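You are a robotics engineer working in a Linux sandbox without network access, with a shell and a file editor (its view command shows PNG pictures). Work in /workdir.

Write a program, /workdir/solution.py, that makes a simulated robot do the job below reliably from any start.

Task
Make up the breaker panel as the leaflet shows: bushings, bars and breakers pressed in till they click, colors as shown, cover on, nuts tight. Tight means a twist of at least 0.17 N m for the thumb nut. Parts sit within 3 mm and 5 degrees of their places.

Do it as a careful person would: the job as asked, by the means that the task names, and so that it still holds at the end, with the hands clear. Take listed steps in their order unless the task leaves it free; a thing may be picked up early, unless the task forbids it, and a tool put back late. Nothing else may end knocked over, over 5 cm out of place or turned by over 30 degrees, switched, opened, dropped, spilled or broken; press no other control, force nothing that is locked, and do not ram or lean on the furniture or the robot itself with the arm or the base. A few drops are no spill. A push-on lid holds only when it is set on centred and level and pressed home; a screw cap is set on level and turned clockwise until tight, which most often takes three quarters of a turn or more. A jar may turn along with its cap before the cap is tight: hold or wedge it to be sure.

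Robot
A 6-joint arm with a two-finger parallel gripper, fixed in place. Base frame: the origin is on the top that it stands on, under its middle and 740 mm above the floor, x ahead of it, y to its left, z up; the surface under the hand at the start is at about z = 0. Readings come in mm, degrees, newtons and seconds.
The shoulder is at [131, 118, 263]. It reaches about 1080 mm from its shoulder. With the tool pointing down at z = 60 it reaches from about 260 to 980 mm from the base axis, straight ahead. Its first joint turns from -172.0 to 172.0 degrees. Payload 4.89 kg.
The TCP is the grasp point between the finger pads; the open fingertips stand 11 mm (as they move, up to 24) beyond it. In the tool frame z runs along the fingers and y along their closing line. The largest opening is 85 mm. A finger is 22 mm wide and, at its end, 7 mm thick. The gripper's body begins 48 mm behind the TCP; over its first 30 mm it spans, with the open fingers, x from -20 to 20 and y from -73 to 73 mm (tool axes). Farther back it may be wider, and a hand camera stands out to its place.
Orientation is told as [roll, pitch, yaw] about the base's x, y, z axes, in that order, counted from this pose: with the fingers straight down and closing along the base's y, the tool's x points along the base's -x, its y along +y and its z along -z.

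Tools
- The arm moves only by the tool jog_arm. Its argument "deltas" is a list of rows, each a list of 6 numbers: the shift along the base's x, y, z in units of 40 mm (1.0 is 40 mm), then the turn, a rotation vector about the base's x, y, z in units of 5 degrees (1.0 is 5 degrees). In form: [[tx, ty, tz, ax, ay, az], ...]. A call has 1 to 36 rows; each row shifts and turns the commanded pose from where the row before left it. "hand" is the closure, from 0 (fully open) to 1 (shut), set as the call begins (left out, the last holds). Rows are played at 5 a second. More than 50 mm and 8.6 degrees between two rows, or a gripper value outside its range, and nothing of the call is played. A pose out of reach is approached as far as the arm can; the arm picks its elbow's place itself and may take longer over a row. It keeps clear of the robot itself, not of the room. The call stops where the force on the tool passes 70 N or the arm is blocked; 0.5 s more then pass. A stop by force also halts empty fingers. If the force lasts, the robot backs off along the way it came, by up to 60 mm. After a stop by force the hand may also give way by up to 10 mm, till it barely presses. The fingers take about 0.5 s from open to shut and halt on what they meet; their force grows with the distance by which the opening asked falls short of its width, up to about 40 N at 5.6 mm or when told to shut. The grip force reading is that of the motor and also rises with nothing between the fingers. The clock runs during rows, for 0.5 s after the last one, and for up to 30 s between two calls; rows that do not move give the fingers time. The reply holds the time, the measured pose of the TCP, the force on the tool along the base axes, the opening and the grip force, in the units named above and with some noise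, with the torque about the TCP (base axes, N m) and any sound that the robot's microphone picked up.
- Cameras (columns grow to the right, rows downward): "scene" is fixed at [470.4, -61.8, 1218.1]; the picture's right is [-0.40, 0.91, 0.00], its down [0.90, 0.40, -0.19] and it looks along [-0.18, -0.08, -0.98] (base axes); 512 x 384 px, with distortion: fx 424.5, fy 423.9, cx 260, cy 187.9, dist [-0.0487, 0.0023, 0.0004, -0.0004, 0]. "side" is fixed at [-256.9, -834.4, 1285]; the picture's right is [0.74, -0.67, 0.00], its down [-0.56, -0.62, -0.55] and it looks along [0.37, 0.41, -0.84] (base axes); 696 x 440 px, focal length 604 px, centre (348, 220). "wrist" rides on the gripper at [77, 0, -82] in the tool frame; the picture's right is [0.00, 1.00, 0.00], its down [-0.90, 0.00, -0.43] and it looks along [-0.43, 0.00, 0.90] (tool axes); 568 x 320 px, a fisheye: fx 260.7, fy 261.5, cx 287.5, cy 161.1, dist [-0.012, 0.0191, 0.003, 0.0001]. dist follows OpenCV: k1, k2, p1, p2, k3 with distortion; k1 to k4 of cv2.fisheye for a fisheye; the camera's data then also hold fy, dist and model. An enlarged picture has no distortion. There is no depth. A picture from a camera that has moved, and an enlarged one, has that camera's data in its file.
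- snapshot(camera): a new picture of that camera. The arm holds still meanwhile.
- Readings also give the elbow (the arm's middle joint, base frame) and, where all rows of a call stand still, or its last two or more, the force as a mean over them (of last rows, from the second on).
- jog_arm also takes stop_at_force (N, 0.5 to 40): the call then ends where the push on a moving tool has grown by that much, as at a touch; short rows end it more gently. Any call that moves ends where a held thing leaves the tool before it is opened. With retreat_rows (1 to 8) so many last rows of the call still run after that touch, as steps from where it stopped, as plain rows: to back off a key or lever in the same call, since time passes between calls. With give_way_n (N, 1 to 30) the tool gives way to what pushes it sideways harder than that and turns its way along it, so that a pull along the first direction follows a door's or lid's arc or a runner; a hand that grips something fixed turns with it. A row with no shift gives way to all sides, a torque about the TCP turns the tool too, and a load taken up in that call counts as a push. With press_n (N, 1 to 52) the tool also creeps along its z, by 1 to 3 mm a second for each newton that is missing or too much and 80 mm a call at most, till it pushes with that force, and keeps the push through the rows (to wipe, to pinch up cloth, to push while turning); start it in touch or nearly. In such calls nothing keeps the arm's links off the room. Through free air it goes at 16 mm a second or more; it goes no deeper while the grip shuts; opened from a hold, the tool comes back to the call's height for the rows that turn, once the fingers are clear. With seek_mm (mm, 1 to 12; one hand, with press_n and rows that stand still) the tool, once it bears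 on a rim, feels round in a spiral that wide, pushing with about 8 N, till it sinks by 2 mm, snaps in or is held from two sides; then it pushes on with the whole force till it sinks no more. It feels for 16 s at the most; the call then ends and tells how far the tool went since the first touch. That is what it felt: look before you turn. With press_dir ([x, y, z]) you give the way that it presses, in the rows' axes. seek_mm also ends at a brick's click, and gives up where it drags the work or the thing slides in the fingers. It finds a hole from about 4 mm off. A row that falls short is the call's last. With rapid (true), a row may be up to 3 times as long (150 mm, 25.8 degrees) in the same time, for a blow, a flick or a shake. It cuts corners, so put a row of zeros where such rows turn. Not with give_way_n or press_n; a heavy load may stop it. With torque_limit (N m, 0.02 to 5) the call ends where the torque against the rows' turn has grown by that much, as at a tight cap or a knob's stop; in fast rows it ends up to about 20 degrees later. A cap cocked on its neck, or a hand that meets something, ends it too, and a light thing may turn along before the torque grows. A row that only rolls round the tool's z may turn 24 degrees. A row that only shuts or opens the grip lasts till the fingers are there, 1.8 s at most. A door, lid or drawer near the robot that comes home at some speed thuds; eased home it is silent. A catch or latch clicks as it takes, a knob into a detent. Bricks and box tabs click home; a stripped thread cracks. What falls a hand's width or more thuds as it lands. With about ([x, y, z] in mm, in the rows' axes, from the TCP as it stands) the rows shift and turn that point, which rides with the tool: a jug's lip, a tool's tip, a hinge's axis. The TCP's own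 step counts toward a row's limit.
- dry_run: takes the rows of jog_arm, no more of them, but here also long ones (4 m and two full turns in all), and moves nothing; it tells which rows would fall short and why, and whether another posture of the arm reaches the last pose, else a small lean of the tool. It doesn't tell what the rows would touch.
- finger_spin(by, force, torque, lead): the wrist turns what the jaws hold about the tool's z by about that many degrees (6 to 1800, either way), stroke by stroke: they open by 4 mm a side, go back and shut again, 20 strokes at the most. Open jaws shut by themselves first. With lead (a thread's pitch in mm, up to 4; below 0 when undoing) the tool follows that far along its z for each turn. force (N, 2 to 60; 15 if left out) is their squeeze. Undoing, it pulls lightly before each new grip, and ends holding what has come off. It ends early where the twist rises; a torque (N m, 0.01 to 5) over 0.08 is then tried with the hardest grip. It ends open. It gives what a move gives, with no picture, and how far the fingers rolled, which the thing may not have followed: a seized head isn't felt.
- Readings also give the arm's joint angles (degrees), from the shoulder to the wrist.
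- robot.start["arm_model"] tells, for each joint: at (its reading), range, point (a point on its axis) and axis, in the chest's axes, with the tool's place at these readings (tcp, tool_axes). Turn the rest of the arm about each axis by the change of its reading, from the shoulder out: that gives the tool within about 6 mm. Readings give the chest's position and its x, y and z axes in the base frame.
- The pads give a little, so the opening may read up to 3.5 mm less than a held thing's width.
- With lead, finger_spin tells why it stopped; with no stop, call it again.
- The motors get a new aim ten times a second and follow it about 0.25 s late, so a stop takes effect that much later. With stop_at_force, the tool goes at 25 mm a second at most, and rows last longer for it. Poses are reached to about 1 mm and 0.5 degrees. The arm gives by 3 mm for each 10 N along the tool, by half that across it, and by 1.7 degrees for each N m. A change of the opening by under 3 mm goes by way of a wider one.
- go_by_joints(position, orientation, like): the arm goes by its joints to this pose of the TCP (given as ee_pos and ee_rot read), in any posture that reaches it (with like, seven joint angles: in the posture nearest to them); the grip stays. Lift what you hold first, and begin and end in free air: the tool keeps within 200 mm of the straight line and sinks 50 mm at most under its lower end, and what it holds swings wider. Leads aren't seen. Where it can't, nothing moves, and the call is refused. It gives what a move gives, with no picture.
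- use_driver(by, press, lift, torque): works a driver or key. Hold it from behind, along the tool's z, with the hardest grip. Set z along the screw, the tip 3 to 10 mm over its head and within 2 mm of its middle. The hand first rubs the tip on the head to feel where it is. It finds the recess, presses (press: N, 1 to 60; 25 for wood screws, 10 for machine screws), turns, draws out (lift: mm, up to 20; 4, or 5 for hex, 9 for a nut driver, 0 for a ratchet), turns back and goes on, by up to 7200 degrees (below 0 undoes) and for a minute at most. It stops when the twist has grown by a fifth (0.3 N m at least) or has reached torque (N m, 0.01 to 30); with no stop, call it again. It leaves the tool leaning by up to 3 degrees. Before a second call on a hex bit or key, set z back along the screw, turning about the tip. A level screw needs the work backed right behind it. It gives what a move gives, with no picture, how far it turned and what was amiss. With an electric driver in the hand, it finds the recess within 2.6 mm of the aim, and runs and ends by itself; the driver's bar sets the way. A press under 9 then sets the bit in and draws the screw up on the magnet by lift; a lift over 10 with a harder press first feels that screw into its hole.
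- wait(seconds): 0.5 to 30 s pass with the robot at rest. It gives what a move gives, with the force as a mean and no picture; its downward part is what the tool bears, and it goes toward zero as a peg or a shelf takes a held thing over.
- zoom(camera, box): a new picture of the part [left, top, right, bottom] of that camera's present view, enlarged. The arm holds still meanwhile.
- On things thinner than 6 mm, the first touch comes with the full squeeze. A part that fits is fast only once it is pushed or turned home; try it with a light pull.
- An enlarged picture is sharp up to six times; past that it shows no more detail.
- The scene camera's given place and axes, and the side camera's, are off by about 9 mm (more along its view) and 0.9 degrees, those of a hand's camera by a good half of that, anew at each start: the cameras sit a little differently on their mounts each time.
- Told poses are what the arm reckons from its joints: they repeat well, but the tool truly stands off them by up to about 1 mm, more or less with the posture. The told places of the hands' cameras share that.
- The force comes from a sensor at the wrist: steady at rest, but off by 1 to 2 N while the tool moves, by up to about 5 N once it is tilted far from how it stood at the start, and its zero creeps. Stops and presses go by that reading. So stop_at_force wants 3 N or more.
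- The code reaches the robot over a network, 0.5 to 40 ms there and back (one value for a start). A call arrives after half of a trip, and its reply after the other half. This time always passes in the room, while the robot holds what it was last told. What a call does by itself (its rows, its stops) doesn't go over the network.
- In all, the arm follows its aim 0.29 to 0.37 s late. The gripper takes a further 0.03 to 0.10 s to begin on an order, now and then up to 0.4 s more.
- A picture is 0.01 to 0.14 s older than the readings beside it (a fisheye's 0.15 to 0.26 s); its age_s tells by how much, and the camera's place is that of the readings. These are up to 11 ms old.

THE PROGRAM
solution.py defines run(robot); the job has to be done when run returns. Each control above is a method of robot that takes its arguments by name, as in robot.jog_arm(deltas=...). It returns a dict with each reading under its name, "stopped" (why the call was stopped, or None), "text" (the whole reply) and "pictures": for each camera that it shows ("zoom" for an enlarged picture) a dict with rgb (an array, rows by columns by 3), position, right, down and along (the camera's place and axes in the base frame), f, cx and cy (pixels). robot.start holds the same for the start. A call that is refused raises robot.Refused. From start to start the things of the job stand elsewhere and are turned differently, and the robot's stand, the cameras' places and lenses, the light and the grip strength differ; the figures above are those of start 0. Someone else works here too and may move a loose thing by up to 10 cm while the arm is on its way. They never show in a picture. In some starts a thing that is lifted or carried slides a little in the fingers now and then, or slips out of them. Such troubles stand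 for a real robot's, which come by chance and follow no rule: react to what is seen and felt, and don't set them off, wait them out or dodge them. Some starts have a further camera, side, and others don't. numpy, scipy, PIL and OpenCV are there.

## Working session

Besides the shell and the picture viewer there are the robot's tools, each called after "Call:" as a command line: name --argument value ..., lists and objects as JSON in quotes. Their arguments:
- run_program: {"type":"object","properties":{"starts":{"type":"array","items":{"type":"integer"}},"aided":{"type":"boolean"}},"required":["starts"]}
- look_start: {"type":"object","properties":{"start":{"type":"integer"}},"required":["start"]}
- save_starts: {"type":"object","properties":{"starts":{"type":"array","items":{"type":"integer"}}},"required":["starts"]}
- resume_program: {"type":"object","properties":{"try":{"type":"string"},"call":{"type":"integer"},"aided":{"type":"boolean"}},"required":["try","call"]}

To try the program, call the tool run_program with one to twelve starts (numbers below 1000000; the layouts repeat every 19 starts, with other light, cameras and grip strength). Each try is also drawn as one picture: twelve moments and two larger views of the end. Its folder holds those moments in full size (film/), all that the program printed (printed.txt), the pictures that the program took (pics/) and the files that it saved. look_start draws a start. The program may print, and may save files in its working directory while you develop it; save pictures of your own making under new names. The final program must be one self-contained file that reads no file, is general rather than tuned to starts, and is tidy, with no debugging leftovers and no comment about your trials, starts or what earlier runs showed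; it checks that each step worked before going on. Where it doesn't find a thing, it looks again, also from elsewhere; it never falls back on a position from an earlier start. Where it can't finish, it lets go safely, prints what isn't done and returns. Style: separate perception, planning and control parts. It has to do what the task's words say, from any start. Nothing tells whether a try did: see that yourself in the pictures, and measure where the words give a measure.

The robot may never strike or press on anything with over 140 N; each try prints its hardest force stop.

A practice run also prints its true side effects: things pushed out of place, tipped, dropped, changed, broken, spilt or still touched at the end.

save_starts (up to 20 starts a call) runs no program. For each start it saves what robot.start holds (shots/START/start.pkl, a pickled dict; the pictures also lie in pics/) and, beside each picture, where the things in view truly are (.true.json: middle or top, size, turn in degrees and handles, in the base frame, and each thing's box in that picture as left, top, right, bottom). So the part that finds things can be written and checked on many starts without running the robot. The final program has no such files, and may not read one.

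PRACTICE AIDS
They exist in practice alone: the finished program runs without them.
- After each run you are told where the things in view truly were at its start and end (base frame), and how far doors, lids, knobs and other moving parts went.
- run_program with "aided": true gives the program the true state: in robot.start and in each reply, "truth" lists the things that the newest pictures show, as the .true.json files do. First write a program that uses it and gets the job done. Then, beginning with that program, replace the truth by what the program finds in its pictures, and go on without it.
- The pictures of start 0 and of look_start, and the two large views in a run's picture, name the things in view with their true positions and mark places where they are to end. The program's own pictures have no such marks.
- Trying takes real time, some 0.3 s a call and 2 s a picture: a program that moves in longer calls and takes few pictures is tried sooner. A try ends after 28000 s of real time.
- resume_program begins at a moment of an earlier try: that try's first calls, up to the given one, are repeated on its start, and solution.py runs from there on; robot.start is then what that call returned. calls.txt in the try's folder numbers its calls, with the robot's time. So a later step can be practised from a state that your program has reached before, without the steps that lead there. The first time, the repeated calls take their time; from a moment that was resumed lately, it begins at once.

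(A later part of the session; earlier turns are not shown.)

```bash
cd /workdir && cat src/c_perception.py
```

```text
# ======================================================================================
# Perception
# ======================================================================================

def ramp(values, start, end):
    return np.clip((values - start) / (end - start), 0, 1).astype(np.float32)


@dataclass
class Lens:
    """What is learned about the hand camera: how it sits on its mount, and the colour that it gives the table."""
    mount: np.ndarray = field(default_factory=lambda: np.eye(4))
    white: np.ndarray = field(default_factory=lambda: np.full(3, 150.0))

    def balance(self, views):
        pixels = np.vstack([view.rgb[::4, ::4].reshape(-1, 3) for view in views]).astype(float)
        brightness = pixels.mean(1)
        low, high = np.percentile(brightness, [65, 90])
        self.white = np.median(pixels[(brightness >= low) & (brightness <= high)], axis=0)


class View:
    """An enlarged picture of the hand camera, with the things that stand in its way."""
    FAR = 1e4

    def __init__(self, picture, lens, distance, screens=()):
        self.rgb, self.lens, self.screens = picture["rgb"], lens, list(screens)
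        self.focal, self.middle = picture["f"], np.array([picture["cx"], picture["cy"]]) - 0.5
        self.pixels_per_mm = self.focal / distance
        self.told = shift(*picture["position"])
        self.told[:3, :3] = Rotation.from_matrix(np.c_[picture["right"], picture["down"], picture["along"]]).as_matrix()
        self.cache = {}

    @property
    def pose(self):
        return self.told @ self.lens.mount

    @property
    def eye(self):
        return self.pose[:3, 3]

    def matrix(self):
        optics = np.array([[self.focal, 0, self.middle[0]], [0, self.focal, self.middle[1]], [0, 0, 1]])
        return optics @ inverse(self.pose)[:3]

    def project(self, points):
        matrix = self.matrix()
        image = points @ matrix[:, :3].T + matrix[:, 3]
        return image[..., :2] / np.maximum(image[..., 2:], 1e-3)

    def screen(self, things):
        self.screens += things
        self.cache.pop("depths", None)
        self.cache.pop("weights", None)

    def rays(self):
        """The ray of every third pixel, in the base frame and one unit long along the view."""
        rows, columns = np.indices(self.rgb.shape[:2])[:, 1::3, 1::3]
        return np.dstack([(columns - self.middle[0]) / self.focal, (rows - self.middle[1]) / self.focal, np.ones(rows.shape)]) @ self.pose[:3, :3].T

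    def depths(self):
        """For each pixel, how far along the view the first screen lies; 0 along the picture's border."""
        if "depths" not in self.cache:
            rays = self.rays()
            depths = [shape.entry(apply(inverse(pose), self.eye), rays.reshape(-1, 3) @ pose[:3, :3], -1.5) for shape, pose in self.screens]
            depths = np.min([np.full(rays[..., 0].size, self.FAR), *depths], axis=0).reshape(rays.shape[:2])
            self.cache["depths"] = cv2.resize(np.float32(np.pad(depths[2:-2, 2:-2], 2)), self.rgb.shape[1::-1], interpolation=cv2.INTER_NEAREST)
        return self.cache["depths"]

    def sees(self, points):
        depths = self.sample(self.depths(), np.atleast_2d(self.project(points))[:, None]).reshape(points.shape[:-1])
        return depths > np.abs((points - self.eye) @ self.pose[:3, 2])

    def weights(self):
        """How much each pixel counts: most where it looks straight down, nothing where a screen covers it."""
        if "weights" not in self.cache:
            steepness = cv2.resize(np.float32(np.clip(-unit(self.rays())[..., 2], 0, 1) ** 10), self.rgb.shape[1::-1])
            self.cache["weights"] = steepness * (self.depths() == self.FAR)
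        return self.cache["weights"]

    def kernel(self, size):
        return cv2.getStructuringElement(cv2.MORPH_ELLIPSE, (max(3, int(size * self.pixels_per_mm) | 1),) * 2)

    def look(self, name):
        """For each pixel, how far (0 to 255) it has the named look."""
        if name.startswith("not "):
            return 255 - self.look(name[4:])
        if name not in self.cache:
            near = name.startswith("near ")
            self.cache[name] = cv2.dilate(self.look(name[5:]), self.kernel(6)) if near else np.uint8(255 * self.judge(name))
        return self.cache[name]

    def judge(self, name):
        red, green, blue = np.moveaxis(self.rgb.astype(np.float32) / self.lens.white.astype(np.float32), -1, 0)
        most, least = np.maximum(np.maximum(red, green), blue), np.minimum(np.minimum(red, green), blue)

        def excess(amount, start, end):
            return ramp(amount / (np.minimum(most, 0.7) + 0.12), start, end)

        def stands_out(level, size, operation, start, end):
            return ramp(cv2.morphologyEx(np.log(level + 0.15), operation, self.kernel(size)), start, end)

        return {
            "dark": lambda: ramp(most, 0.62, 0.42),
            "dull": lambda: ramp(most, 1.0, 0.55),
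            "light": lambda: ramp(least, 0.45, 0.65),
            "white": lambda: ramp(least, 0.55, 0.8),
            "slate": lambda: ramp(most, 1.05, 0.7) * excess(most - least, 0.35, 0.22),
            "red": lambda: excess(red - np.maximum(green, blue), 0.22, 0.38),
            "blue": lambda: excess(blue - red, 0.25, 0.4) * excess(blue - green, 0.08, 0.18),
            "green": lambda: excess(green - np.maximum(red, blue), 0.05, 0.15),
            "yellow": lambda: excess(np.minimum(red, green) - blue, 0.22, 0.38),
            "gold": lambda: excess(np.minimum(red, green) - blue, 0.1, 0.22),
            "copper": lambda: excess(red - blue, 0.2, 0.4),
            "pale": lambda: ramp(least, 0.25, 0.5) * excess(most - least, 0.35, 0.22),
            "plain": lambda: ramp(most, 1.0, 0.7) * excess(most - least, 0.35, 0.22) * (1 - 0.3 * ramp(self.roughness(), 0.012, 0.03)),
            "chalk": lambda: stands_out(least, 7, cv2.MORPH_TOPHAT, 0.25, 0.6),
            "spot": lambda: stands_out(least, 10, cv2.MORPH_TOPHAT, 0.15, 0.5),
            "pit": lambda: stands_out(most, 10, cv2.MORPH_BLACKHAT, 0.15, 0.5),
            "ink": lambda: cv2.dilate(stands_out(most, 4, cv2.MORPH_BLACKHAT, 0.05, 0.2), self.kernel(1.6)),
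        }[name]()

    def smooth(self):
        if "smooth" not in self.cache:
            self.cache["smooth"] = cv2.GaussianBlur(np.log(self.rgb / self.lens.white + 0.15).astype(np.float32), (0, 0), 1.0)
        return self.cache["smooth"]

    def slopes(self):
        return [cv2.Sobel(self.smooth(), -1, *order) / 8 for order in ((1, 0), (0, 1))]

    def roughness(self):
        return cv2.GaussianBlur(np.linalg.norm(np.dstack(self.slopes()), axis=2), (0, 0), 1.2 * self.pixels_per_mm)

    def strokes(self, reach):
        """For each pixel and each of eight directions, how clearly (0 to 255) an edge runs that way within reach."""
        cosine, sine = np.moveaxis(self.grain(), -1, 0)
        angles = np.arange(8) * np.pi / 4
        return np.dstack([cv2.dilate(np.uint8(255 * ramp(-cosine * np.cos(angle) - sine * np.sin(angle) - 0.6 * np.hypot(cosine, sine), 0.02, 0.16)),
                                     self.kernel(2 * reach)) for angle in angles])

    def grain(self):
        """The direction of the edges near each pixel, as cosine and sine of the doubled angle."""
        if "grain" not in self.cache:
            across, down = self.slopes()
            power = (across ** 2 + down ** 2).sum(2) + 0.02 ** 2
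            both = np.dstack([(across ** 2 - down ** 2).sum(2) / power, 2 * (across * down).sum(2) / power])
            self.cache["grain"] = cv2.GaussianBlur(both, (0, 0), 0.4 * self.pixels_per_mm)
        return self.cache["grain"]

    @staticmethod
    def sample(image, pixels):
        flat = pixels.reshape(pixels.shape[0], -1, 2).astype(np.float32)
        values = cv2.remap(image, flat[..., 0], flat[..., 1], cv2.INTER_LINEAR, borderMode=cv2.BORDER_REPLICATE)
        return values.reshape(pixels.shape[:-1] + image.shape[2:])

    def normals(self, points, tangents):
        along = unit(self.project(points + 0.1 * tangents) - self.project(points))
        return np.c_[-along[:, 1], along[:, 0]]

    def edges(self, points, tangents, reach):
        """For each outline point the edge found beside it: its pixel, its normal and how far it is to be trusted."""
        pixels, normals = self.project(points), self.normals(points, tangents)
        reach = max(1.5, reach * self.pixels_per_mm)
        steps = np.arange(-reach - 1, reach + 1.01, 0.5)
        along = np.c_[normals[:, 1], -normals[:, 0]][:, None, None] * np.linspace(-1, 1, 5)[:, None] * max(2.0, 0.45 * reach)
        profile = self.sample(self.smooth(), pixels[:, None, None] + normals[:, None, None] * steps[:, None, None] + along).mean(2)
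        slope, steps = np.linalg.norm(profile[:, 2:] - profile[:, :-2], axis=-1), steps[1:-1]
        peak = (slope[:, 1:-1] >= slope[:, 2:]) & (slope[:, 1:-1] > slope[:, :-2])
        merit = np.sqrt(slope[:, 1:-1]) * peak * np.exp(-(steps[1:-1] / reach) ** 2)
        rows, best = np.arange(len(pixels)), merit.argmax(1) + 1
        before, top, after = (slope[rows, best + k] for k in (-1, 0, 1))
        offset = steps[best] + 0.25 * (before - after) / np.minimum(before - 2 * top + after, -1e-6)
        return pixels + normals * np.clip(offset, -reach, reach)[:, None], normals, ramp(top, 0.015, 0.08) * (merit.max(1) > 0)


class Plan:
    """Views laid over each other as seen from above, to search for things by their patches."""
    MARGIN = 260.0

    def __init__(self, views, middle, reach, cell):
        self.views, self.cell, self.layers = views, cell, {}
        self.pad, self.size = int(self.MARGIN / cell), int(2 * reach / cell) + 1
        self.corner = np.asarray(middle[:2], float) - (self.size // 2) * cell

    def layer(self, look, z):
        if (look, z) not in self.layers:
            start, side = self.corner - self.pad * self.cell, self.size + 2 * self.pad
            plane = np.array([[0, self.cell, start[0]], [self.cell, 0, start[1]], [0, 0, z], [0, 0, 1]])
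            total = np.zeros((side, side, 2), np.float32)
            for view in self.views:
                both = np.dstack([view.look(look) * view.weights(), view.weights()])
                both = cv2.blur(both, (int(self.cell * view.pixels_per_mm) | 1,) * 2)
                total += cv2.warpPerspective(both, view.matrix() @ plane, (side, side), flags=cv2.INTER_LINEAR | cv2.WARP_INVERSE_MAP)
            self.layers[look, z] = np.uint8((total[..., 0] + 0.08) / (total[..., 1] + 1e-3))
        return self.layers[look, z]

    def search(self, shape, rest, headings, count=1, spacing=20.0):
        """The likeliest poses, with their scores, of a shape that rests as given and may be shifted and turned."""
        best, best_heading = np.zeros((2, self.size, self.size), np.float32)
        for angle in headings:
            score = np.ones_like(best)
            for look, points in shape.patches:
                total = np.zeros(best.shape, np.uint16)
                for x, y, z in apply(turn("z", angle) @ rest, points):
                    row, column = self.pad + round(x / self.cell), self.pad + round(y / self.cell)
                    total += self.layer(look, round(z))[row:row + self.size, column:column + self.size]
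                score *= total * np.float32(1 / 255 / len(points))
            best_heading[score > best] = angle
            np.maximum(best, score, out=best)
        found = []
        for _ in range(count):
            row, column = np.unravel_index(best.argmax(), best.shape)
            x, y = self.corner + self.cell * np.array([row, column])
            found.append((float(best[row, column]), shift(x, y) @ turn("z", best_heading[row, column]) @ rest))
            cv2.circle(best, (int(column), int(row)), int(spacing / self.cell), 0, -1)
        return found


class Volume:
    """What several views show at each point of the free space over a stretch of table, to search for parts however they lie."""
    WAYS = sphere(21.0)[:47]
    EDGE_SAMPLES, COAT_SAMPLES, HIGHEST = 50, 12, 92.0

    def __init__(self, views, middle, reach, kind):
        self.views, self.kind, self.cell, self.layers = views, kind, max(3.3 + reach / 100, kind.size / 25), {}
        self.pad, self.step = int(kind.size / self.cell) + 1, min(20.0, np.degrees(2.8 * self.cell / kind.size))
        tallest = max(np.ptp(kind.corners @ up) for up in kind.attitudes(self.step))
        side = np.arange(-int(reach / self.cell) - self.pad, int(reach / self.cell) + self.pad + 1) * self.cell
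        heights = np.arange(0, self.HIGHEST + tallest + 2 * self.cell, self.cell)
        self.points = middle + np.stack(np.meshgrid(heights, side, side, indexing="ij")[::-1], axis=-1)
        self.pixels, self.seen = [view.project(self.points) for view in views], [view.sees(self.points) for view in views]
        self.count = np.sum(self.seen, axis=0, dtype=np.float32)
        strokes = [view.sample(view.strokes(self.cell), pixels) * seen[..., None] for view, pixels, seen in zip(views, self.pixels, self.seen)]
        level, self.edges = self.points[len(heights) // 3], []
        for way in self.WAYS:
            total = np.zeros(self.count.shape, np.float32)
            for view, stroke in zip(views, strokes):
                across, down = np.moveaxis(view.project(level + way) - view.project(level), -1, 0)
                total += np.take_along_axis(stroke, np.round(np.arctan2(down, across) * 8 / np.pi).astype(int)[None, ..., None] % 8, -1)[..., 0]
            self.edges.append(np.uint8(5 * ((total / 255 + 0.4) / (self.count + 1.2)) ** 2 * 1.25 + 0.6).clip(0, 5).ravel())

    def layer(self, look):
        if look not in self.layers:
            total = sum(view.sample(cv2.dilate(view.look(look), view.kernel(self.cell)), pixels) * np.float32(seen)
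                        for view, pixels, seen in zip(self.views, self.pixels, self.seen))
            self.layers[look] = np.uint8(21 * (total / 255 / (self.count + 0.3)) ** 2 + 0.5).ravel()
        return self.layers[look]

    def search(self):
        """For each way that the part may be turned, the score and the pose of its likeliest place."""
        kind, side, found = self.kind, self.points.shape[1], []
        strides, first = np.array([1, side, side * side]), self.pad * (side + 1)
        length = (int(self.HIGHEST / self.cell) + 1) * side * side - 2 * first
        inside = np.pad(np.ones((side - 2 * self.pad,) * 2, np.uint8), self.pad)
        inside = 255 * np.tile(inside.ravel(), int(self.HIGHEST / self.cell) + 1)[first:first + length]

        def gather(layers, points):
            total = np.zeros(length, np.uint8)
            for layer, start in zip(layers, first + np.round(points / self.cell).astype(int) @ strides):
                total += layer[start:start + length]
            return total

        def evenly(count, samples):
            return np.linspace(0, count, samples, endpoint=False).astype(int)

        for up in kind.attitudes(self.step):
            rest, eye = kind.laid(up), kind.bounds.mean(0) + 400 * up
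< truncated lines 270-274 >
...  ways = np.abs(tangents[chosen] @ pose[:3, :3].T @ self.WAYS.T).argmax(1)
                score = gather([self.edges[way] for way in ways], apply(pose, points[chosen])) & inside
                for look, inner in skin:
                    coat = gather(itertools.repeat(self.layer(look)), apply(pose, inner[evenly(len(inner), self.COAT_SAMPLES)]))
                    score = cv2.multiply(score, cv2.LUT(coat, np.uint8(255 * np.linspace(0.05, 1, 256) ** (1 / len(skin)))), scale=1 / 255).ravel()
                best = score.argmax()
                found.append((score[best] * len(points) ** 0.25, shift(*self.points.reshape(-1, 3)[first + best]) @ pose))
        return sorted(found, key=lambda hit: -hit[0])


def visible_outline(view, shape, pose):
    points, tangents = shape.outline(apply(inverse(pose), view.eye))
    points, tangents = apply(pose, points), tangents @ pose[:3, :3].T
    seen = view.sees(points)
    return points[seen], tangents[seen]


def fit_outline(views, shape, guess, frame, spans):
    """Move a shape till its outline lies on the pictures' edges. Returns its pose and the share of edges that agree.

    spans tells how far it may be shifted along and turned about the axes of the frame.
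    """
    spans, local = np.array(spans, float), inverse(frame)
    size = np.linalg.norm(apply(local @ guess, shape.points), axis=1).mean()
    grain_step = np.r_[np.full(3, 1.0), np.full(3, np.degrees(1.0 / size))]

    def motion(six):
        return frame @ nudge(six) @ local

    counts = (spans / grain_step).astype(int)
    shifts = lattice(*(np.arange(-n, n + 1) * step for n, step in zip(counts[:3], grain_step[:3])))
    turns = lattice(*(np.arange(-n, n + 1) * step for n, step in zip(counts[3:], grain_step[3:])))
    scores = np.zeros((len(turns), len(shifts)))
    for view in views:
        points, tangents = visible_outline(view, shape, guess)
        for row, spin in enumerate(turns if len(points) else []):
            move = motion(np.r_[0, 0, 0, spin])
            turned = apply(move, points)
            x, y = view.normals(turned, tangents @ move[:3, :3].T).T
            grain = view.sample(view.grain(), view.project(turned + (shifts @ frame[:3, :3].T)[:, None]))
            scores[row] += grain[..., 0] @ (x * x - y * y) + grain[..., 1] @ (2 * x * y)
    row, column = np.unravel_index(scores.argmax(), scores.shape)
    six = np.r_[shifts[column], turns[row]] * (scores.max() > 0)
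    return settle_outline(views, shape, guess, frame, spans, six)


def settle_outline(views, shape, guess, frame, spans, six, reaches=(2.0, 1.4, 1.0, 0.8, 0.8)):
    """The fine part of fitting an outline: from a first shift and turn on, it is drawn to edges within ever less reach."""
    local, free, agreement = inverse(frame), np.flatnonzero(spans), 0.0

    def motion(trial):
        return frame @ nudge(trial) @ local

    for reach in reaches:
        slopes, misses, agreeing = [np.diag(0.5 / spans[free])], [0.5 * six[free] / spans[free]], []
        for view in views:
            points, tangents = visible_outline(view, shape, motion(six) @ guess)
            if len(points) < 8:
                continue
            pixels, normals, trust = view.edges(points, tangents, reach)
            unmoved = apply(inverse(motion(six)), points)

            def miss(trial):
                return ((view.project(apply(motion(trial), unmoved)) - pixels) * normals).sum(1) / view.pixels_per_mm

            now = miss(six)
            weight = trust / np.hypot(1, now / (0.3 * reach))
            slopes.append(np.array([(miss(six + 1e-3 * np.eye(6)[k]) - now) / 1e-3 * weight for k in free]).T)
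            misses.append(now * weight)
            agreeing.append(trust * (np.abs(now) < max(0.6, 1 / view.pixels_per_mm)))
        if not agreeing:
            return guess, 0.0
        six[free] -= np.linalg.lstsq(np.vstack(slopes), np.concatenate(misses), rcond=None)[0]
        agreement = float(np.concatenate(agreeing).mean())
    return motion(six) @ guess, agreement


def clearest(views, point):
    """The view that looks at a point most nearly from above."""
    return max(views, key=lambda view: view.sample(view.weights(), view.project(point[None, None]))[0, 0])


def likeness(view, shape, pose):
    """How well a shape's patches match a view, from 0 to 1."""
    return float(np.prod([view.sample(view.look(look), view.project(apply(pose, points))[None]).mean() / 255
                          for look, points in shape.patches]))


def refit(view, kind, guess):
    """The part that lies near a guess on a level surface, scored by its outline and its looks."""
    spans = (5, 14 if kind.family == "bar" else 5, 0, 0, 0, 0 if kind.period == 0 else min(8, 400 / kind.radius))
    pose, agreement = fit_outline([view], kind.shape, guess, guess, spans)
    if 0.35 < agreement < 0.75:
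        pose, agreement = fit_outline([view], kind.shape, pose, pose, spans)
    return Part(kind, pose, agreement * likeness(view, kind.shape, pose) ** 0.25)


def find_parts(views, wanted, surface, middle, reach, known=()):
    """The parts that lie within reach of a point: of each wanted kind at most as many as are listed, none on a known one."""
    plan, candidates = Plan(views, middle, reach, float(np.clip(reach / 100, 1.5, 2.5))), []
    for kind in dict.fromkeys(wanted):
        headings = kind.headings(min(7.5, 400 / kind.radius))
        sectors = np.array_split(headings, 4 if kind.period == 360 else 1)
        found = [hit for sector in sectors for hit in plan.search(kind.shape, surface, sector, wanted.count(kind) + 3)]
        best = max(score for score, _ in found)
        candidates += [refit(clearest(views, pose[:3, 3] + 15 * UP), kind, pose) for score, pose in found if score > max(0.02, 0.2 * best)]
    parts, wanted = [], list(wanted)
    for part in sorted(candidates, key=lambda candidate: -candidate.score):
        if part.score > 0.4 and part.kind in wanted and not any(part.overlaps(other) for other in [*parts, *known]):
            wanted.remove(part.kind)
            parts.append(part)
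    return parts


def refit_freely(views, kind, guess):
    """The part that lies near a guess in any attitude, scored by its outline and its coats."""
    frame = guess @ shift(*kind.bounds.mean(0))
    spans = np.array([9, 9, 9, 20, 20, 20 * bool(kind.period)], float)
    reaches = np.r_[np.geomspace(max(6.0, kind.size / 12), 1.4, 6), 1.0]
    pose, agreement = settle_outline(views, kind.shape, guess, frame, spans, np.zeros(6), reaches)
    shares = {}
    for view in views:
        for look, points in kind.shape.skin(apply(inverse(pose), view.eye)):
            points = apply(pose, points)
            values = view.sample(view.look(look), view.project(points)[None])[0] / 255
            shares.setdefault(look, []).extend(values[view.sees(points)])
    coats = [(sum(values) + 1) / (len(values) + 2) for values in shares.values()]
    length = np.mean([len(visible_outline(view, kind.shape, pose)[0]) for view in views])
    return Part(kind, pose, agreement * np.prod(coats) ** 0.25 * (length / kind.usual_outline) ** 0.4)


def distinct(kind, poses, count):
    """The first so many of some poses that differ clearly from each other."""
    probes, chosen = kind.corners[:8] if kind.period else np.array([[0, 0, 0], [0, 0, kind.bounds[1, 2]]]), []
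    for pose in poses:
        if len(chosen) < count and all(np.abs(apply(pose - other, probes)).max() > 0.3 * kind.size for other in chosen):
            chosen.append(pose)
    return chosen


def variants(part):
    """Poses that a part could be mistaken for: turned over about its body's middle, and shifted or turned a little."""
    kind = part.kind
    middle = shift(*(kind.shape.boxes[0] if kind.shape.boxes else kind.bounds).mean(0))
    flips = [nudge(np.r_[0, 0, 0, spin]) for spin in Rotation.create_group("O").as_rotvec(degrees=True)]
    steps = [nudge(sign * six) for six in np.diag([7, 7, 7] + [600 / kind.size] * 3) for sign in (-1, 1)]
    extent = np.abs(apply(inverse(middle), kind.corners)).max(0)
    flips = [flip for flip in flips if np.all(np.abs(flip[:3, :3]) @ extent < 2 * extent) and kind is not COVER]
    return [part.pose @ middle @ move @ inverse(middle) for move in flips + steps]


def best_of(parts):
    return max(parts, key=lambda part: part.score)


def find_tumbled(views, kind, middle, reach, guesses=()):
    """The likeliest part of a kind in any attitude: near one of some guesses, or else within reach of a point on the table."""
    def improved(best):
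        for _ in range(4):
            best, before = best_of([best] + [refit_freely(views, kind, pose) for pose in variants(best)]), best
            if best.score < before.score + 0.02:
                break
        return best

    found = [refit_freely(views, kind, pose) for pose in guesses]
    if found and best_of(found).score > 0.35:
        found = [improved(best_of(found))]
    if not found or best_of(found).score < 0.68:
        hits = [pose for _, pose in Volume(views, middle, reach, kind).search()[:1500]]
        found.append(improved(best_of([refit_freely(views, kind, pose) for pose in distinct(kind, hits, 40)])))
    return best_of(found)


def levelled(part, table):
    """The part set exactly upright on the table if it nearly is; else as it is."""
    if tilt(part.pose) > 6 or abs(part.pose[2, 3] - table[2, 3]) > 3:
        return part
    return Part(part.kind, shift(*part.middle[:2]) @ table @ turn("z", heading(part.pose)) @ shift(*-part.kind.bounds.mean(0)[:2]), part.score)


def find_in_hand(view, kind, tool, guess):
    """A held part's pose in the tool's frame; None if the view doesn't show it near the guess."""
    pads, twist = tool @ shift(z=fingertip_reach(kind.grip_width) - 4), 0.9 * bool(kind.period)
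    swing = min(6.0, 200 / kind.radius)
    pose, agreement = fit_outline([view], kind.shape, tool @ guess, pads, (3, 0.9, 3, 0.9, swing, twist))
    if agreement < 0.65:
        farther = fit_outline([view], kind.shape, tool @ guess, pads, (9, 0.9, 9, 0.9, 4 * swing, twist))
        pose, agreement = farther if farther[1] > agreement + 0.08 else (pose, agreement)
    return inverse(tool) @ pose if agreement > 0.45 else None


def find_panel(views):
    """A rough pose of the panel and its score, from the one view that shows it best."""
    found = []
    for view in views:
        foot = view.eye - view.pose[:3, 2] * view.eye[2] / view.pose[2, 2]
        found += Plan([view], foot, 300, 3).search(PANEL, np.eye(4), np.arange(0, 360, 3))
    return max(found, key=lambda candidate: candidate[0])


def digit_pixels(view, guess):
    """Pairs of a slot's index and the pixel of its number's centre of ink."""
    headings = heading(guess) + np.arange(-6, 6.1, 1.5)
    _, match = Plan([view], guess[:3, 3], 36, 2).search(PANEL, shift(z=guess[2, 3]), headings)[0]
    slipped = [match @ shift(y=slots * SLOT_PITCH) for slots in (-1, 0, 1)]
    pose = max(slipped, key=lambda one: fit_outline([view], PANEL_FLOOR, one, one, (4, 3, 9, 0, 0, 1))[1])
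    window = lattice(np.arange(-8, 8.1, 0.25), np.arange(-9, 9.1, 0.25), 0)
    whiteness, found = (view.rgb / view.lens.white).min(2).astype(np.float32), []
    for index, digit in enumerate(DIGITS):
        centre = apply(pose, digit)
        for _ in range(3):
            points = centre + window @ pose[:3, :3].T
            level = view.sample(whiteness, view.project(points))
            ground, top = np.percentile(level, [40, 97])
            ink = ramp(level, ground + 0.25 * (top - ground), top + 1e-3) + 1e-6
            centre = ink @ points / ink.sum()
        if view.sees(points[::50]).all() and top > 1.8 * ground and 10 < ink.sum() / 16 < 70:
            found.append((index, view.project(centre)))
    return found


def calibrate(views, lens, guess):
    """Fit the camera's mount and the panel's pose to the slot numbers. Returns the pose, or None if they disagree."""
    sightings = [(view, *pair) for view in views for pair in digit_pixels(view, guess)]
    if len(sightings) < 33:
        return None

    def panel_pose(values):
        return guess @ nudge(np.r_[values[6:9], 0, 0, values[9]])

    def misses(values):
        lens.mount, digits = nudge(values[:6]), apply(panel_pose(values), DIGITS)
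        return np.concatenate([(view.project(digits[index]) - pixel) / view.pixels_per_mm for view, index, pixel in sightings])

    values = least_squares(misses, np.zeros(10), loss="cauchy", f_scale=2.0).x
    values = least_squares(misses, values, loss="cauchy", f_scale=0.25).x
    return panel_pose(values) if np.percentile(np.abs(misses(values)), 75) < 0.4 else None


def fit_leaflet(view, guess, spans):
    return fit_outline([view], LEAFLET, guess, shift(*apply(guess, LEAFLET_VIEW_MIDDLE)), spans)


def find_leaflet(views, panel):
    """The score and the pose of the leaflet, which faces the panel from beyond it."""
    found = []
    for view in views:
        plan = Plan([view], apply(panel, [280, 0, 0]), 240, 4)
        score, pose = plan.search(LEAFLET, shift(z=panel[2, 3]) @ LEAFLET_LEAN, heading(panel) + np.arange(-35, 35.1, 2.5))[0]
        if view.sees(apply(pose, LEAFLET.points)).mean() > 0.9:
            pose, agreement = fit_leaflet(view, pose, (8, 8, 0, 0, 0, 4))
            found.append((agreement * score ** 0.5, pose))
    return max(found, key=lambda candidate: candidate[0], default=(0.0, None))


def read_leaflet(view, guess):
    """The leaflet's pose and the breakers that its picture from above shows, from slot 1 on; None if unclear."""
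    pose, agreement = fit_leaflet(view, guess, (10, 10, 0, 0, 0, 4))
    pose, agreement = fit_leaflet(view, pose, (0.9, 0.9, 0.9, 0, 0, 0.5))
    window = lattice(np.linspace(-1.5, 1.5, 5), np.linspace(-1.8, 1.8, 5), 0)

    def colour_at(point):
        return np.median(view.sample(view.rgb, view.project(apply(pose, point + window))), axis=0).astype(float)

    paper = colour_at(LEAFLET_VIEW_MIDDLE + [0, 62, 0])
    colours = []
    for point in LEAFLET_SLOTS:
        red, green, blue = shade = colour_at(point) / paper
        if np.ptp(shade) < 0.3 * shade.max() + 0.03:
            colours.append("white" if shade.max() > 0.55 else "slate")
        elif red == shade.max():
            colours.append("yellow" if green > 0.55 * red else "red")
        else:
            colours.append("blue" if blue > green else "green")
    order = []
    while colours:
        kind = BREAKERS[colours[0]]
        if agreement < 0.5 or colours[:kind.slots] != [colours[0]] * kind.slots:
            return None
        order.append(kind)
        del colours[:kind.slots]
    return pose, order


def nut_height(view, seat):
    """How far a nut on its stud stands over its seat; None if there is none."""
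    guess = raised(seat, 3)
    pose, agreement = fit_outline([view], NUT.shape, guess, guess, (0.5, 0.5, 6, 0, 0, 0))
    return float(pose[2, 3] - seat[2, 3]) if agreement > 0.6 else None
```

```bash
cd /workdir && cat src/d_planning.py
```

```text
# ======================================================================================
# Planning
# ======================================================================================

SHOULDER = np.array([60.0, 0.0, 263.0])
UPPER_ARM, FOREARM, SIDE_STEP, WRIST, HAND = 425.0, 392.0, 134.0, 100.0, 242.0
JOINT_LIMITS = np.array([(-160, 160), (-50, 108), (15, 157.5), (-64, 270), (-165, 165), (-171, 171)], float)
MAST_FOOT, MAST_RADIUS = np.array([-80.0, -173.0]), 48.0
HOVER, CARRY_HEIGHT, STROKE, BAR_ROLL = 90.0, 110.0, 80.0, 8.0
WALK = np.linspace(0, 1, 6)[:, None]


def joints_for(pose, flipped):
    """The six joint angles for a pose of the tool, with the wrist flipped or not; None if out of range."""
    centre, sign = pose[:3, 3] - HAND * pose[:3, 2] - SHOULDER, -1 if flipped else 1
    radius = np.hypot(*centre[:2])
    if radius < SIDE_STEP + 20:
        return None
    pan = np.degrees(np.arctan2(centre[1], centre[0]) - np.arcsin(SIDE_STEP / radius))
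    back = turn("z", -pan)[:3, :3]
    x_axis, y_axis, z_axis = (back @ pose[:3, :3]).T
    link = np.arctan2(sign * z_axis[0], sign * z_axis[2]) - np.pi / 2
    along = np.array([np.sin(link), 0, np.cos(link)])
    out, _, up = back @ centre - WRIST * along
    cosine = (out ** 2 + up ** 2 - UPPER_ARM ** 2 - FOREARM ** 2) / (2 * UPPER_ARM * FOREARM)
    if abs(cosine) > 1:
        return None
    elbow = np.arccos(cosine)
    lift = np.arctan2(out, up) - np.arctan2(FOREARM * np.sin(elbow), UPPER_ARM + FOREARM * cosine)
    pitch = (np.degrees(lift + elbow - link) + 166) % 360 - 76
    joints = np.array([pan, np.degrees(lift), np.degrees(elbow), pitch, sign * np.degrees(np.arccos(z_axis[1])),
                       np.degrees(np.arctan2(along @ y_axis, -along @ x_axis))])
    return joints if np.all((joints >= JOINT_LIMITS[:, 0]) & (joints <= JOINT_LIMITS[:, 1])) else None


def posture(joints):
    """The tool's pose, and the arm's links from the base outward as rows of balls (x, y, z, radius)."""
    lift, elbow, pitch, swing, roll = np.radians(joints[1:])
    plane, side = turn("z", joints[0])[:3, :3], turn("z", joints[0])[:3, 1]

    def ray(angle):
        return plane @ [np.sin(angle), 0, np.cos(angle)]

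    link = lift + elbow + np.pi / 2 - pitch
    bend = SHOULDER + UPPER_ARM * ray(lift)
    wrist = bend + FOREARM * ray(lift + elbow)
    centre = wrist + SIDE_STEP * side + WRIST * ray(link)
    z_axis = np.cos(swing) * side + np.sin(swing) * ray(link + np.pi / 2)
    x_axis = -np.cos(roll) * ray(link) - np.sin(roll) * np.cross(z_axis, ray(link))
    pose = shift(*(centre + HAND * z_axis))
    pose[:3, :3] = np.c_[x_axis, np.cross(z_axis, x_axis), z_axis]
    middle = (bend + wrist) / 2 + 7 * side
    links = [(SHOULDER - 150 * UP, SHOULDER, 72), (SHOULDER, SHOULDER + 160 * side, 62),
             (SHOULDER + 138 * side, bend + 138 * side, 54), (bend + 27 * side, bend + 147 * side, 55),
             (bend + 7 * side, middle, 38), (middle, wrist + 7 * side, 38), (wrist - 13 * side, wrist + 127 * side, 40),
             (centre - 110 * ray(link), centre, 42), (centre - 25 * z_axis, centre + 80 * z_axis, 42)]
    return pose, np.array([np.c_[start + WALK * (end - start), np.full(len(WALK), radius)] for start, end, radius in links])


def solids(shape):
    """A shape's boxes, with each drum as three boxes turned against each other."""
    found = [(np.eye(4), *box) for box in shape.boxes]
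    for (radius, bottom, top), angle in itertools.product(shape.drums, (0, 60, 120)):
        found.append((turn("z", angle), np.array([-radius, -0.58 * radius, bottom]), np.array([radius, 0.58 * radius, top])))
    return found


@functools.lru_cache(maxsize=None)
def hand_points(opening):
    return np.vstack([gripper_shape(opening).points, CAMERA_HOUSING.points])


def drawn_in(pose, distance):
    return shift(*distance * unit((SHOULDER - pose[:3, 3])[:2])) @ pose


class Space:
    """Tells how far the arm, with its hand open so wide and what it holds, stays from the things around it."""

    def __init__(self, things, opening, load=None):
        boxes = [(inverse(pose @ place), low, high) for shape, pose in things for place, low, high in solids(shape)]
        self.frames, self.lows, self.highs = (np.array(column) for column in zip(*boxes))
        self.hand = hand_points(round(opening))
        if load is not None:
            self.hand = np.vstack([self.hand, apply(load.pose, load.kind.shape.points[::2])])

    def distances(self, points, chosen=slice(None)):
        frames = self.frames[chosen]
        local = points @ frames[:, :3, :3].transpose(0, 2, 1) + frames[:, None, :3, 3]
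        outside = np.maximum(np.maximum(self.lows[chosen, None] - local, local - self.highs[chosen, None]), 0)
        return np.sqrt((outside ** 2).sum(2))

    def clearance(self, joints):
        if joints is None:
            return -1.0
        pose, links = posture(joints)
        hand, outer, inner = apply(pose, self.hand), links[3:].reshape(-1, 4), links[:7].reshape(-1, 4)
        if (np.linalg.norm(outer[:, :2] - MAST_FOOT, axis=1) - outer[:, 3]).min() < MAST_RADIUS:
            return -1.0
        if (cdist(hand, inner[:, :3]) - inner[:, 3]).min() < 24:
            return -1.0
        return float(min((self.distances(outer[:, :3]) - outer[:, 3]).min() - 8, self.hand_gap(pose)))

    def hand_gap(self, pose):
        hand = apply(pose, self.hand)
        return float(self.distances(hand, self.distances(hand[::25]).min(1) < 110).min(initial=60))

    def gap(self, pose, flipped):
        return self.clearance(joints_for(pose, flipped))

    def bottom(self, pose):
        return apply(pose, self.hand)[:, 2].min()

    def lifted(self, pose, height):
        """The pose, raised if need be till the hand and its load are wholly above a height."""
        return raised(pose, max(0.0, height - self.bottom(pose)))

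    def route(self, start, goal, flipped, bows=(0,)):
        """Legs, each a list of poses, that lead up, across and down to the goal; None if there are none.

        The way across is the lowest that is clear. It goes by the joints, bowed toward the base by one of some amounts.
        """
        for margin, height, bow in itertools.product((20, 8), (95, 110, 125, 155, 190, 230, 280, 340, 410), bows):
            ends = [self.lifted(pose, height) for pose in (start, goal)]
            first, last = (joints_for(pose, flipped) for pose in ends)
            if first is None or last is None:
                continue
            count = int(max(apart(*ends)[0] / 22, np.abs(last - first).max() / 4)) + 2
            shares = np.linspace(0, 1, count)
            across = [drawn_in(posture(first + share * (last - first))[0], bow * np.sin(np.pi * share)) for share in shares]
            across = [raised(pose, level - self.bottom(pose)) for pose, level in zip(across, np.linspace(*map(self.bottom, ends), count))]
            upright = [raised(low, dz) for low, high in zip((start, goal), ends) for dz in np.arange(30, high[2, 3] - low[2, 3], 30)]
            margins = np.full(count, margin)
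            margins[[0, -1]] = 3
            if all(self.gap(pose, flipped) >= least for pose, least in zip(across + upright, [*margins] + [3] * len(upright))):
                return [[ends[0]], across, [goal]]
        return None


def bearing(point):
    return float(np.degrees(np.arctan2(point[1] - SHOULDER[1], point[0] - SHOULDER[0])))


def hub(scene, flipped):
    """A pose over the panel at which the wrist has room to flip."""
    place = apply(scene.panel, [45, 0, 250])
    return shift(*place) @ turn("z", bearing(place) - 25 + 180 * flipped) @ TOOL_DOWN


def plan_route(scene, space, start, goal, flipped):
    """Legs that lead to a goal, by way of the hub if need be; None if there are none."""
    legs = space.route(start, goal, flipped, (0, 50, 100) if apart(start, goal)[0] > 200 else (0,))
    if legs is None and scene.panel is not None:
        halves = [space.route(*ends, flipped) for ends in ((start, hub(scene, flipped)), (hub(scene, flipped), goal))]
        legs = sum(halves, []) if all(halves) else None
    return legs


def plan_retreat(space, start, flipped):
    """The pose near a cramped one that has the most room and is reached without coming closer to anything."""
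    least = min(space.gap(start, flipped), 3.0)
    ways = [[shift(*distance * way) @ start for distance in (8, 20, 35, 50)] for way in sphere(30) if way[2] > -0.1]
    ways = [way for way in ways if all(space.gap(pose, flipped) >= least for pose in way)]
    return max((way[-1] for way in ways), key=lambda pose: space.gap(pose, flipped), default=None)


def camera_station(target, distance, azimuth, slant):
    """The tool's pose at which the camera looks at a target, heading along the azimuth and slanted from straight down."""
    pose = turn("z", azimuth) @ turn("y", 25.4 - slant) @ TOOL_DOWN
    camera = pose @ CAMERA_IN_TOOL
    pose[:3, 3] = np.asarray(target) - distance * camera[:3, 2] - camera[:3, 3]
    return pose


def plan_stations(scene, target, distance, azimuth, slant):
    """Poses from which the camera sees a target, the nearest to the wished station first."""
    space = Space(scene.things(), 85)
    changes = itertools.product((0, 40, 90, 160, 240), (0, 20, -20, 45, -45, 90, -90, 135, -135), (0, 12, -12, 25, -25))
    for farther, around, steeper in sorted(changes, key=lambda change: change[0] + abs(change[1]) + 3 * abs(change[2])):
        station = camera_station(target, distance + farther, azimuth + around, slant + steeper)
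        eye = (station @ CAMERA_IN_TOOL)[:3, 3]
        sight = [target + 0.35 * (eye - target), eye]
        if space.gap(station, False) >= 25 and not any(hidden(shape, pose, *sight) for shape, pose in scene.fixtures()):
            yield station


def hidden(shape, pose, point, eye):
    return shape.hides(apply(inverse(pose), [point]), apply(inverse(pose), eye))[0]


def plan_search(scene, lead):
    """The points to look around for a lost part: where it was lost, the panel, and then the table from there outward."""
    spots = lattice(np.arange(0, 1000, 200), np.arange(-900, 901, 200), 0)
    spots = [spot for spot in spots if scene.within_ground(spot) > -130 and 230 < np.hypot(*(spot - SHOULDER)[:2]) < 850]
    spots += list(apply(scene.panel, [[0, 85, 0], [0, -85, 0]]))
    spots.sort(key=lambda spot: np.hypot(*(spot - lead)[:2]))
    return [np.r_[spot[:2], 30.0] for spot in [lead, *spots]]


def grip(kind, yaw, lean=0.0, along=0.0):
    """The tool's pose in a part's frame. It closes along y at yaw 0 and leans about its closing line."""
    height = kind.grip_height + 9 * abs(np.sin(np.radians(lean)))
    return (shift(kind.grip_offset, along, height) @ turn("z", yaw) @ turn("y", lean) @ TOOL_DOWN
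            @ shift(z=-fingertip_reach(kind.grip_width)))


def tool_for(goal, held, kind, near):
    """The tool's pose that brings a held part to a goal; of the equal ones, the nearest to a given pose."""
    poses = (goal @ turn("z", angle) @ inverse(held) for angle in kind.symmetries())
    return max(poses, key=lambda pose: np.trace(pose[:3, :3].T @ near[:3, :3]))


@dataclass(eq=False)
class Step:
    """A part's place in the panel's frame, and how the tool best stands when it brings the part there."""
    kind: Kind
    label: str
    place: np.ndarray
    yaw: float
    lean: float = 0.0
    done: bool = False

    def __str__(self):
        return f"{self.kind.name} {self.label}"


def list_steps(breakers):
    steps = [Step(FEEDER_BUSHING, "in hole 1", shift(*HOLES[0], FLOOR_Z - 7), -143, 22)]
    steps += [Step(CABLE_BUSHING, f"in hole {n + 1}", shift(*HOLES[n], FLOOR_Z - 7), 0) for n in (1, 2, 3)]
    steps += [Step(CABLE_BUSHING, "in hole 5", shift(*HOLES[4], FLOOR_Z - 7), -44, -25)]
    steps += [Step(kind, "in its seat", shift(*seat, FLOOR_Z), -90) for kind, seat in zip((NEUTRAL_BAR, GROUND_BAR), BAR_SEATS)]
    slot = 0
    for kind in breakers:
        steps.append(Step(kind, f"in slot {slot + 1}", shift(0, SLOT_Y[slot:slot + kind.slots].mean(), DECK_Z), -90))
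        slot += kind.slots
    steps.append(Step(COVER, "on the studs", shift(z=COVER_Z), -90))
    return steps + [Step(NUT, "on the left stud", shift(0, STUD_Y, NUT_Z), -55, 14),
                    Step(NUT, "on the right stud", shift(0, -STUD_Y, NUT_Z), -90)]


@dataclass
class Pinch:
    """A way to hold a part: the tool's pose in the part's frame as it closes and once the pads have squared the part."""
    grasp: np.ndarray
    hold: np.ndarray
    width: float
    opening: float


@dataclass
class Transfer:
    """How a part is moved: the pinch, the side that the wrist is on and the tool's pose at the goal."""
    part: Part
    pinch: Pinch
    flipped: bool
    place: np.ndarray = None

    @property
    def tool(self):
        return self.part.pose @ self.pinch.grasp

    def hover(self, scene):
        return Space(scene.fixtures(), self.pinch.opening).lifted(raised(backed(self.tool, 40), HOVER - 40), 95)

    def spaces(self, scene):
        things = scene.things(self.part)
        return Space(things, self.pinch.opening), Space(things, self.pinch.width, Part(self.part.kind, inverse(self.pinch.hold)))

    def can_take(self, scene):
        empty, loaded = self.spaces(scene)
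        ends = [(empty, self.hover(scene)), (loaded, drawn_clear(backed(self.tool, 30), loaded.hand))]
        return not scene.has_failed(self.tool) and all(space.route(pose, hub(scene, self.flipped), self.flipped) for space, pose in ends)

    def can_bring(self, scene):
        empty, loaded = self.spaces(scene)
        return all(space.route(loaded.lifted(self.place, CARRY_HEIGHT), hub(scene, self.flipped), self.flipped) for space in (loaded, empty))


def drawn_clear(tool, hand):
    """The tool's pose moved ahead, if need be, till what it holds can rise past the robot's pedestal."""
    space = Space([(PEDESTAL, np.eye(4))], 0)
    for dx in (0, 20, 40, 60, 90):
        if all(space.distances(apply(shift(dx, 0, dz) @ tool, hand)).min() > 10 for dz in (20, 45, 70)):
            return shift(x=dx) @ tool
    return tool


def grasp_choices(step):
    """Triples of a cost, a grasp and the matching pose of the tool in the frame of the place."""
    kind = step.kind
    if kind.period == 0:
        return [(0, grip(kind, yaw, step.lean), grip(kind, step.yaw, step.lean)) for yaw in range(0, 360, 15)]
    leans = {"bar": (0, 10, -10, 20, -20), "breaker": (0, 7, -7, 14, -14, 20, -20)}.get(kind.family, (0,))
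    alongs = (0, 15, -15, 30, -30) if kind.family == "bar" else (0,)
    return [(0.5 * abs(lean) + 0.5 * abs(along) + 0.02 * abs(wrap(yaw + spin - step.yaw)),
             grip(kind, yaw, lean, along), turn("z", spin) @ grip(kind, yaw, lean, along))
            for yaw, lean, along, spin in itertools.product((90, -90), leans, alongs, range(0, 360, int(kind.period)))]


def plan_fit(scene, step, parts):
    """The easiest way to take one of some parts and bring it to its place in the panel, or None."""
    def gap(room, pose, side, depth):
        return min(room.gap(raised(pose, depth), side), room.gap(room.lifted(raised(pose, HOVER), 115), side))

    kind, goal, choices = step.kind, scene.panel @ step.place, []
    place_space = Space(scene.fixtures(), kind.grip_width)
    for part in parts:
        space = Space(scene.things(part, table=False), kind.grip_width + 18)
        for (cost, grasp, local), side in itertools.product(grasp_choices(step), (False, True)):
            start, end = joints_for(part.pose @ grasp, side), joints_for(goal @ local, side)
            if start is None or end is None or gap(place_space, goal @ local, side, 45) <= 0:
                continue
            room = min(gap(space, part.pose @ grasp, side, 0), space.hand_gap(backed(part.pose @ grasp, 25)))
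            if room > 1.5:
                cost += 6 * side + 3 * max(0, 12 - room) + 0.01 * (abs(end[5] - start[5]) + apart(part.pose, goal)[0])
                choices.append((cost, Transfer(part, Pinch(grasp, grasp, kind.grip_width, kind.grip_width + 18), side, goal @ local)))
    choices.sort(key=lambda choice: choice[0])
    return next((transfer for _, transfer in choices[:30] if transfer.can_take(scene) and transfer.can_bring(scene)), None)


PAD = lattice(np.arange(-10, 11, 2), 0, np.arange(-29, 0, 2))
THROAT_DEPTH, THROAT_HALF_WIDTH = 42.0, 22.0    # behind the fingertips, where the fingers' inner links begin


def yaw_of(closing):
    return float(np.degrees(np.arctan2(-closing[0], closing[1])))


def jams(pose, kind):
    """Whether a part, its pose given from the fingertips, reaches in between the fingers' inner links."""
    x, _, z = apply(pose, kind.shape.points).T
    return bool(np.any((np.abs(x) < THROAT_HALF_WIDTH) & (z < -THROAT_DEPTH)))


def pinches(part):
    """Ways to pinch a part however it lies, with their costs."""
    kind = part.kind
    for (frame, half), sign, roll in itertools.product(kind.slabs, (-1, 1), (0, 15, -15, 30, -30)):
        closing, width = sign * (part.pose @ frame)[:3, 1], 2 * half[1]
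        slope = np.degrees(np.arcsin(np.clip(closing[2], -1, 1)))
        if abs(slope + roll) > 42 or (roll and kind.period == 0):
            continue
        aims = lattice(*(np.linspace(3 - size, size - 3, min(7, int(size / 8) * 2 + 3)) if size > 5 else 0 for size in half * [1, 0, 1]))
        back, centre = shift(z=-fingertip_reach(width)), apply(inverse(frame), kind.bounds.mean(0))
        for lean in range(-40, 61, 10):
            grasp, hold = (inverse(part.pose @ frame) @ turn("z", yaw_of(closing)) @ turn("x", angle) @ turn("y", lean) @ TOOL_DOWN
                           for angle in (slope + roll, slope))
            for aim, depth in itertools.product(aims, (3,) if len(aims) > 10 else (3, -1)):
                grasp[:3, 3], hold[:3, 3] = aim + depth * grasp[:3, 2], aim + depth * hold[:3, 2]
                contact = apply(hold, PAD)
                contact = contact[np.all(np.abs(contact) <= half, axis=1)]
                if len(contact) >= 9 and not jams(inverse(frame @ hold), kind):
                    lever = np.linalg.norm((centre - contact.mean(0))[::2])
                    cost = 400 / len(contact) + 0.3 * lever + 0.8 * abs(roll) + 0.2 * abs(slope + roll) + (lean / 20) ** 2
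                    yield cost, Pinch(frame @ grasp @ back, frame @ hold @ back, width, min(85, width + 14 + 0.3 * abs(roll)))


def free_spots(scene, part, count=4):
    """The roomiest places on the table for a part."""
    spots = lattice(np.arange(0, 900, 25), np.arange(-800, 800, 25), scene.table[2, 3])
    reach = np.linalg.norm((spots - SHOULDER)[:, :2], axis=1)
    spots = spots[(reach > 280) & (reach < 720) & (scene.within_ground(spots) > 0.6 * part.kind.radius)]
    space = Space(scene.things(part, table=False), 0)
    room = np.min([space.distances(spots + z * UP).min(0) for z in (10, 80, 160)] + [scene.within_ground(spots) + 60], axis=0)
    room = np.minimum(room, 170) - 0.15 * np.abs(np.linalg.norm((spots - SHOULDER)[:, :2], axis=1) - 480)
    for _ in range(count):
        best = spots[room.argmax()]
        room[np.linalg.norm(spots - best, axis=1) < 110] = -1e3
        yield best


def placements(scene, part, pinch, up, flipped):
    """Poses in which a pinched part can be laid on the table with a direction of its own pointing up."""
    rest = part.kind.laid(up)
    arm_space = Space(scene.things(part), pinch.opening)
    part_space = Space(scene.things(part, table=False), pinch.opening, Part(part.kind, inverse(pinch.hold)))
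    for spot, around in itertools.product(free_spots(scene, part), (0, 30, -30, 60, -60, 90, -90, 135, -135, 180)):
        goal = shift(*spot) @ turn("z", bearing(spot) + around + 180 * flipped - yaw_of((rest @ pinch.hold)[:3, 1])) @ rest
        tool = goal @ pinch.hold
        hand = apply(tool, part_space.hand)
        if scene.within_ground(hand[hand[:, 2] < 140]).min() < -50:
            continue
        if part_space.hand_gap(tool) > 15 and all(arm_space.gap(backed(tool, dz), flipped) > 0.5 for dz in (0, 40, 90)):
            yield goal


def plan_relocation(scene, part, step):
    """A way to put a part on a free spot of the table: upright and fit to be taken for its step, or else a turn nearer to that."""
    kind, options = part.kind, []
    ranks, ups = (np.array(column) for column in zip(*kind.rests))
    floors = (kind.corners @ ups.T).min(0)
    hand = functools.lru_cache()(lambda width: np.vstack([gripper_shape(width).corners(), CAMERA_HOUSING.corners()]))
    for cost, pinch in pinches(part):
        heights = (apply(pinch.hold, hand(pinch.width)) @ ups.T).min(0) - floors
        leans = np.degrees(np.arccos(np.clip(-ups @ pinch.hold[:3, 2], -1, 1)))
        costs = 100 * ranks + (leans / 20) ** 2 + 60 * np.abs(ups @ pinch.hold[:3, 1]) + 1e3 * ((heights < 1.5) | (leans > 62))
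        if costs.min() < 1e3:
            options.append((cost + costs.min(), pinch, ups[costs.argmin()]))
    space, refused = functools.lru_cache()(lambda opening: Space(scene.things(), opening)), set()
    for _, pinch, up in sorted(options, key=lambda option: option[0]):
        tool, around = part.pose @ pinch.grasp, space(round(pinch.opening))
        way, attitude = [backed(tool, dz) for dz in (0, 12, 25, 40)], (*tool[:3, :3].round(1).ravel(), *up)
        if attitude in refused or scene.has_failed(tool) or not all(around.hand_gap(pose) > 1.5 for pose in way):
            continue
        refused.add(attitude)
        for transfer in (Transfer(part, pinch, side) for side in (False, True)):
            if not (around.gap(tool, transfer.flipped) > 0 and transfer.can_take(scene)):
                continue
            for goal in itertools.islice(placements(scene, part, pinch, up, transfer.flipped), 12):
                transfer.place = goal @ pinch.hold
                if transfer.can_bring(scene) and (up[2] < 1 or can_fit_from(scene, step, part, goal)):
                    return transfer
    return None


def plan_return(scene, load, tool, opening, flipped):
    """A pose of the tool at which its load stands on a free spot the way up that it is held; None if there is none."""
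    hold, up = inverse(load.pose), max((up for _, up in load.kind.rests), key=lambda up: up @ (tool @ load.pose)[2, :3])
    loaded = Space(scene.things(), opening, load)
    for goal in placements(scene, load, Pinch(hold, hold, opening, min(85, opening + 14)), up, flipped):
        if plan_route(scene, loaded, backed(tool, 30), loaded.lifted(goal @ hold, CARRY_HEIGHT), flipped):
            return goal @ hold
    return None


def can_fit_from(scene, step, part, pose):
    after = copy.copy(scene)
    after.loose = [other for other in scene.loose if other is not part]
    return plan_fit(after, step, [Part(part.kind, pose)]) is not None


def plan_press(scene, step, part):
    """The pose at which the shut fingers have pressed a part home and the side that the wrist is on; None if there is none."""
    space, roll = Space(scene.things(part), 0), BAR_ROLL * (step.kind.family == "bar")
    top = scene.panel @ step.place @ shift(*step.kind.press_point) @ turn("y", roll)
    for side, (yaw, lean) in itertools.product((False, True), ((step.yaw, step.lean), (step.yaw + 180, -step.lean))):
        tool = top @ turn("z", yaw) @ turn("y", lean) @ TOOL_DOWN @ shift(z=-fingertip_reach(0))
        if not scene.has_failed(tool) and space.gap(raised(tool, 1), side) > 0 and space.route(raised(tool, HOVER), hub(scene, side), side):
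            return tool, side
    return None


def plan_drag(scene, part):
    """Where the shut fingers bear on a part, where they draw it to for more room, and the wrist's side; None if they can't."""
    space, points = Space(scene.things(part, table=False), 0), apply(part.pose, part.kind.corners)
    top = np.r_[part.middle[:2], points[:, 2].max()]

    def room(way):
        ring = np.vstack([top + way + radius * sphere(40) * [1, 1, 0] for radius in part.kind.radius + np.array([20, 45])])
        return np.minimum(space.distances(ring).min(0), 15).mean() + min(0, scene.within_ground(top + way)) / 10

    ways = sorted((45 * turn("z", angle)[:3, 0] for angle in range(0, 360, 20)), key=room, reverse=True)
    for way, lean, yaw, side in itertools.product(ways[:5], (0, 20, -20, 35, -35), range(0, 360, 30), (False, True)):
        tool = shift(*top) @ turn("z", bearing(top) + yaw) @ turn("y", lean) @ TOOL_DOWN @ shift(z=-fingertip_reach(0))
        clear = all(space.gap(shift(*share * way) @ raised(tool, dz), side) > 1.5 for share, dz in ((0, 0), (0.5, 0), (1, 0), (0, 40), (1, 40)))
        if clear and not scene.has_failed(tool) and space.route(raised(tool, HOVER), hub(scene, side), side):
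            return tool, way, side
    return None


def plan_strokes(scene, step, flipped):
    """The tool's pose at the start of each stroke on a nut, and the side that the wrist is on."""
    space, middle = Space(scene.fixtures(), 30), 16.0 * np.sign(step.place[1, 3])
    for side, yaw in itertools.product((flipped, not flipped), (-90, 90)):
        arc = [scene.panel @ step.place @ grip(NUT, yaw + middle + spin) for spin in np.linspace(STROKE / 2, -STROKE / 2, 7)]
        if all(space.gap(raised(pose, dz), side) > 0 for pose in arc for dz in (0, 30)):
            return arc[0], side
    raise Trouble("the hand can't turn the nut")
```

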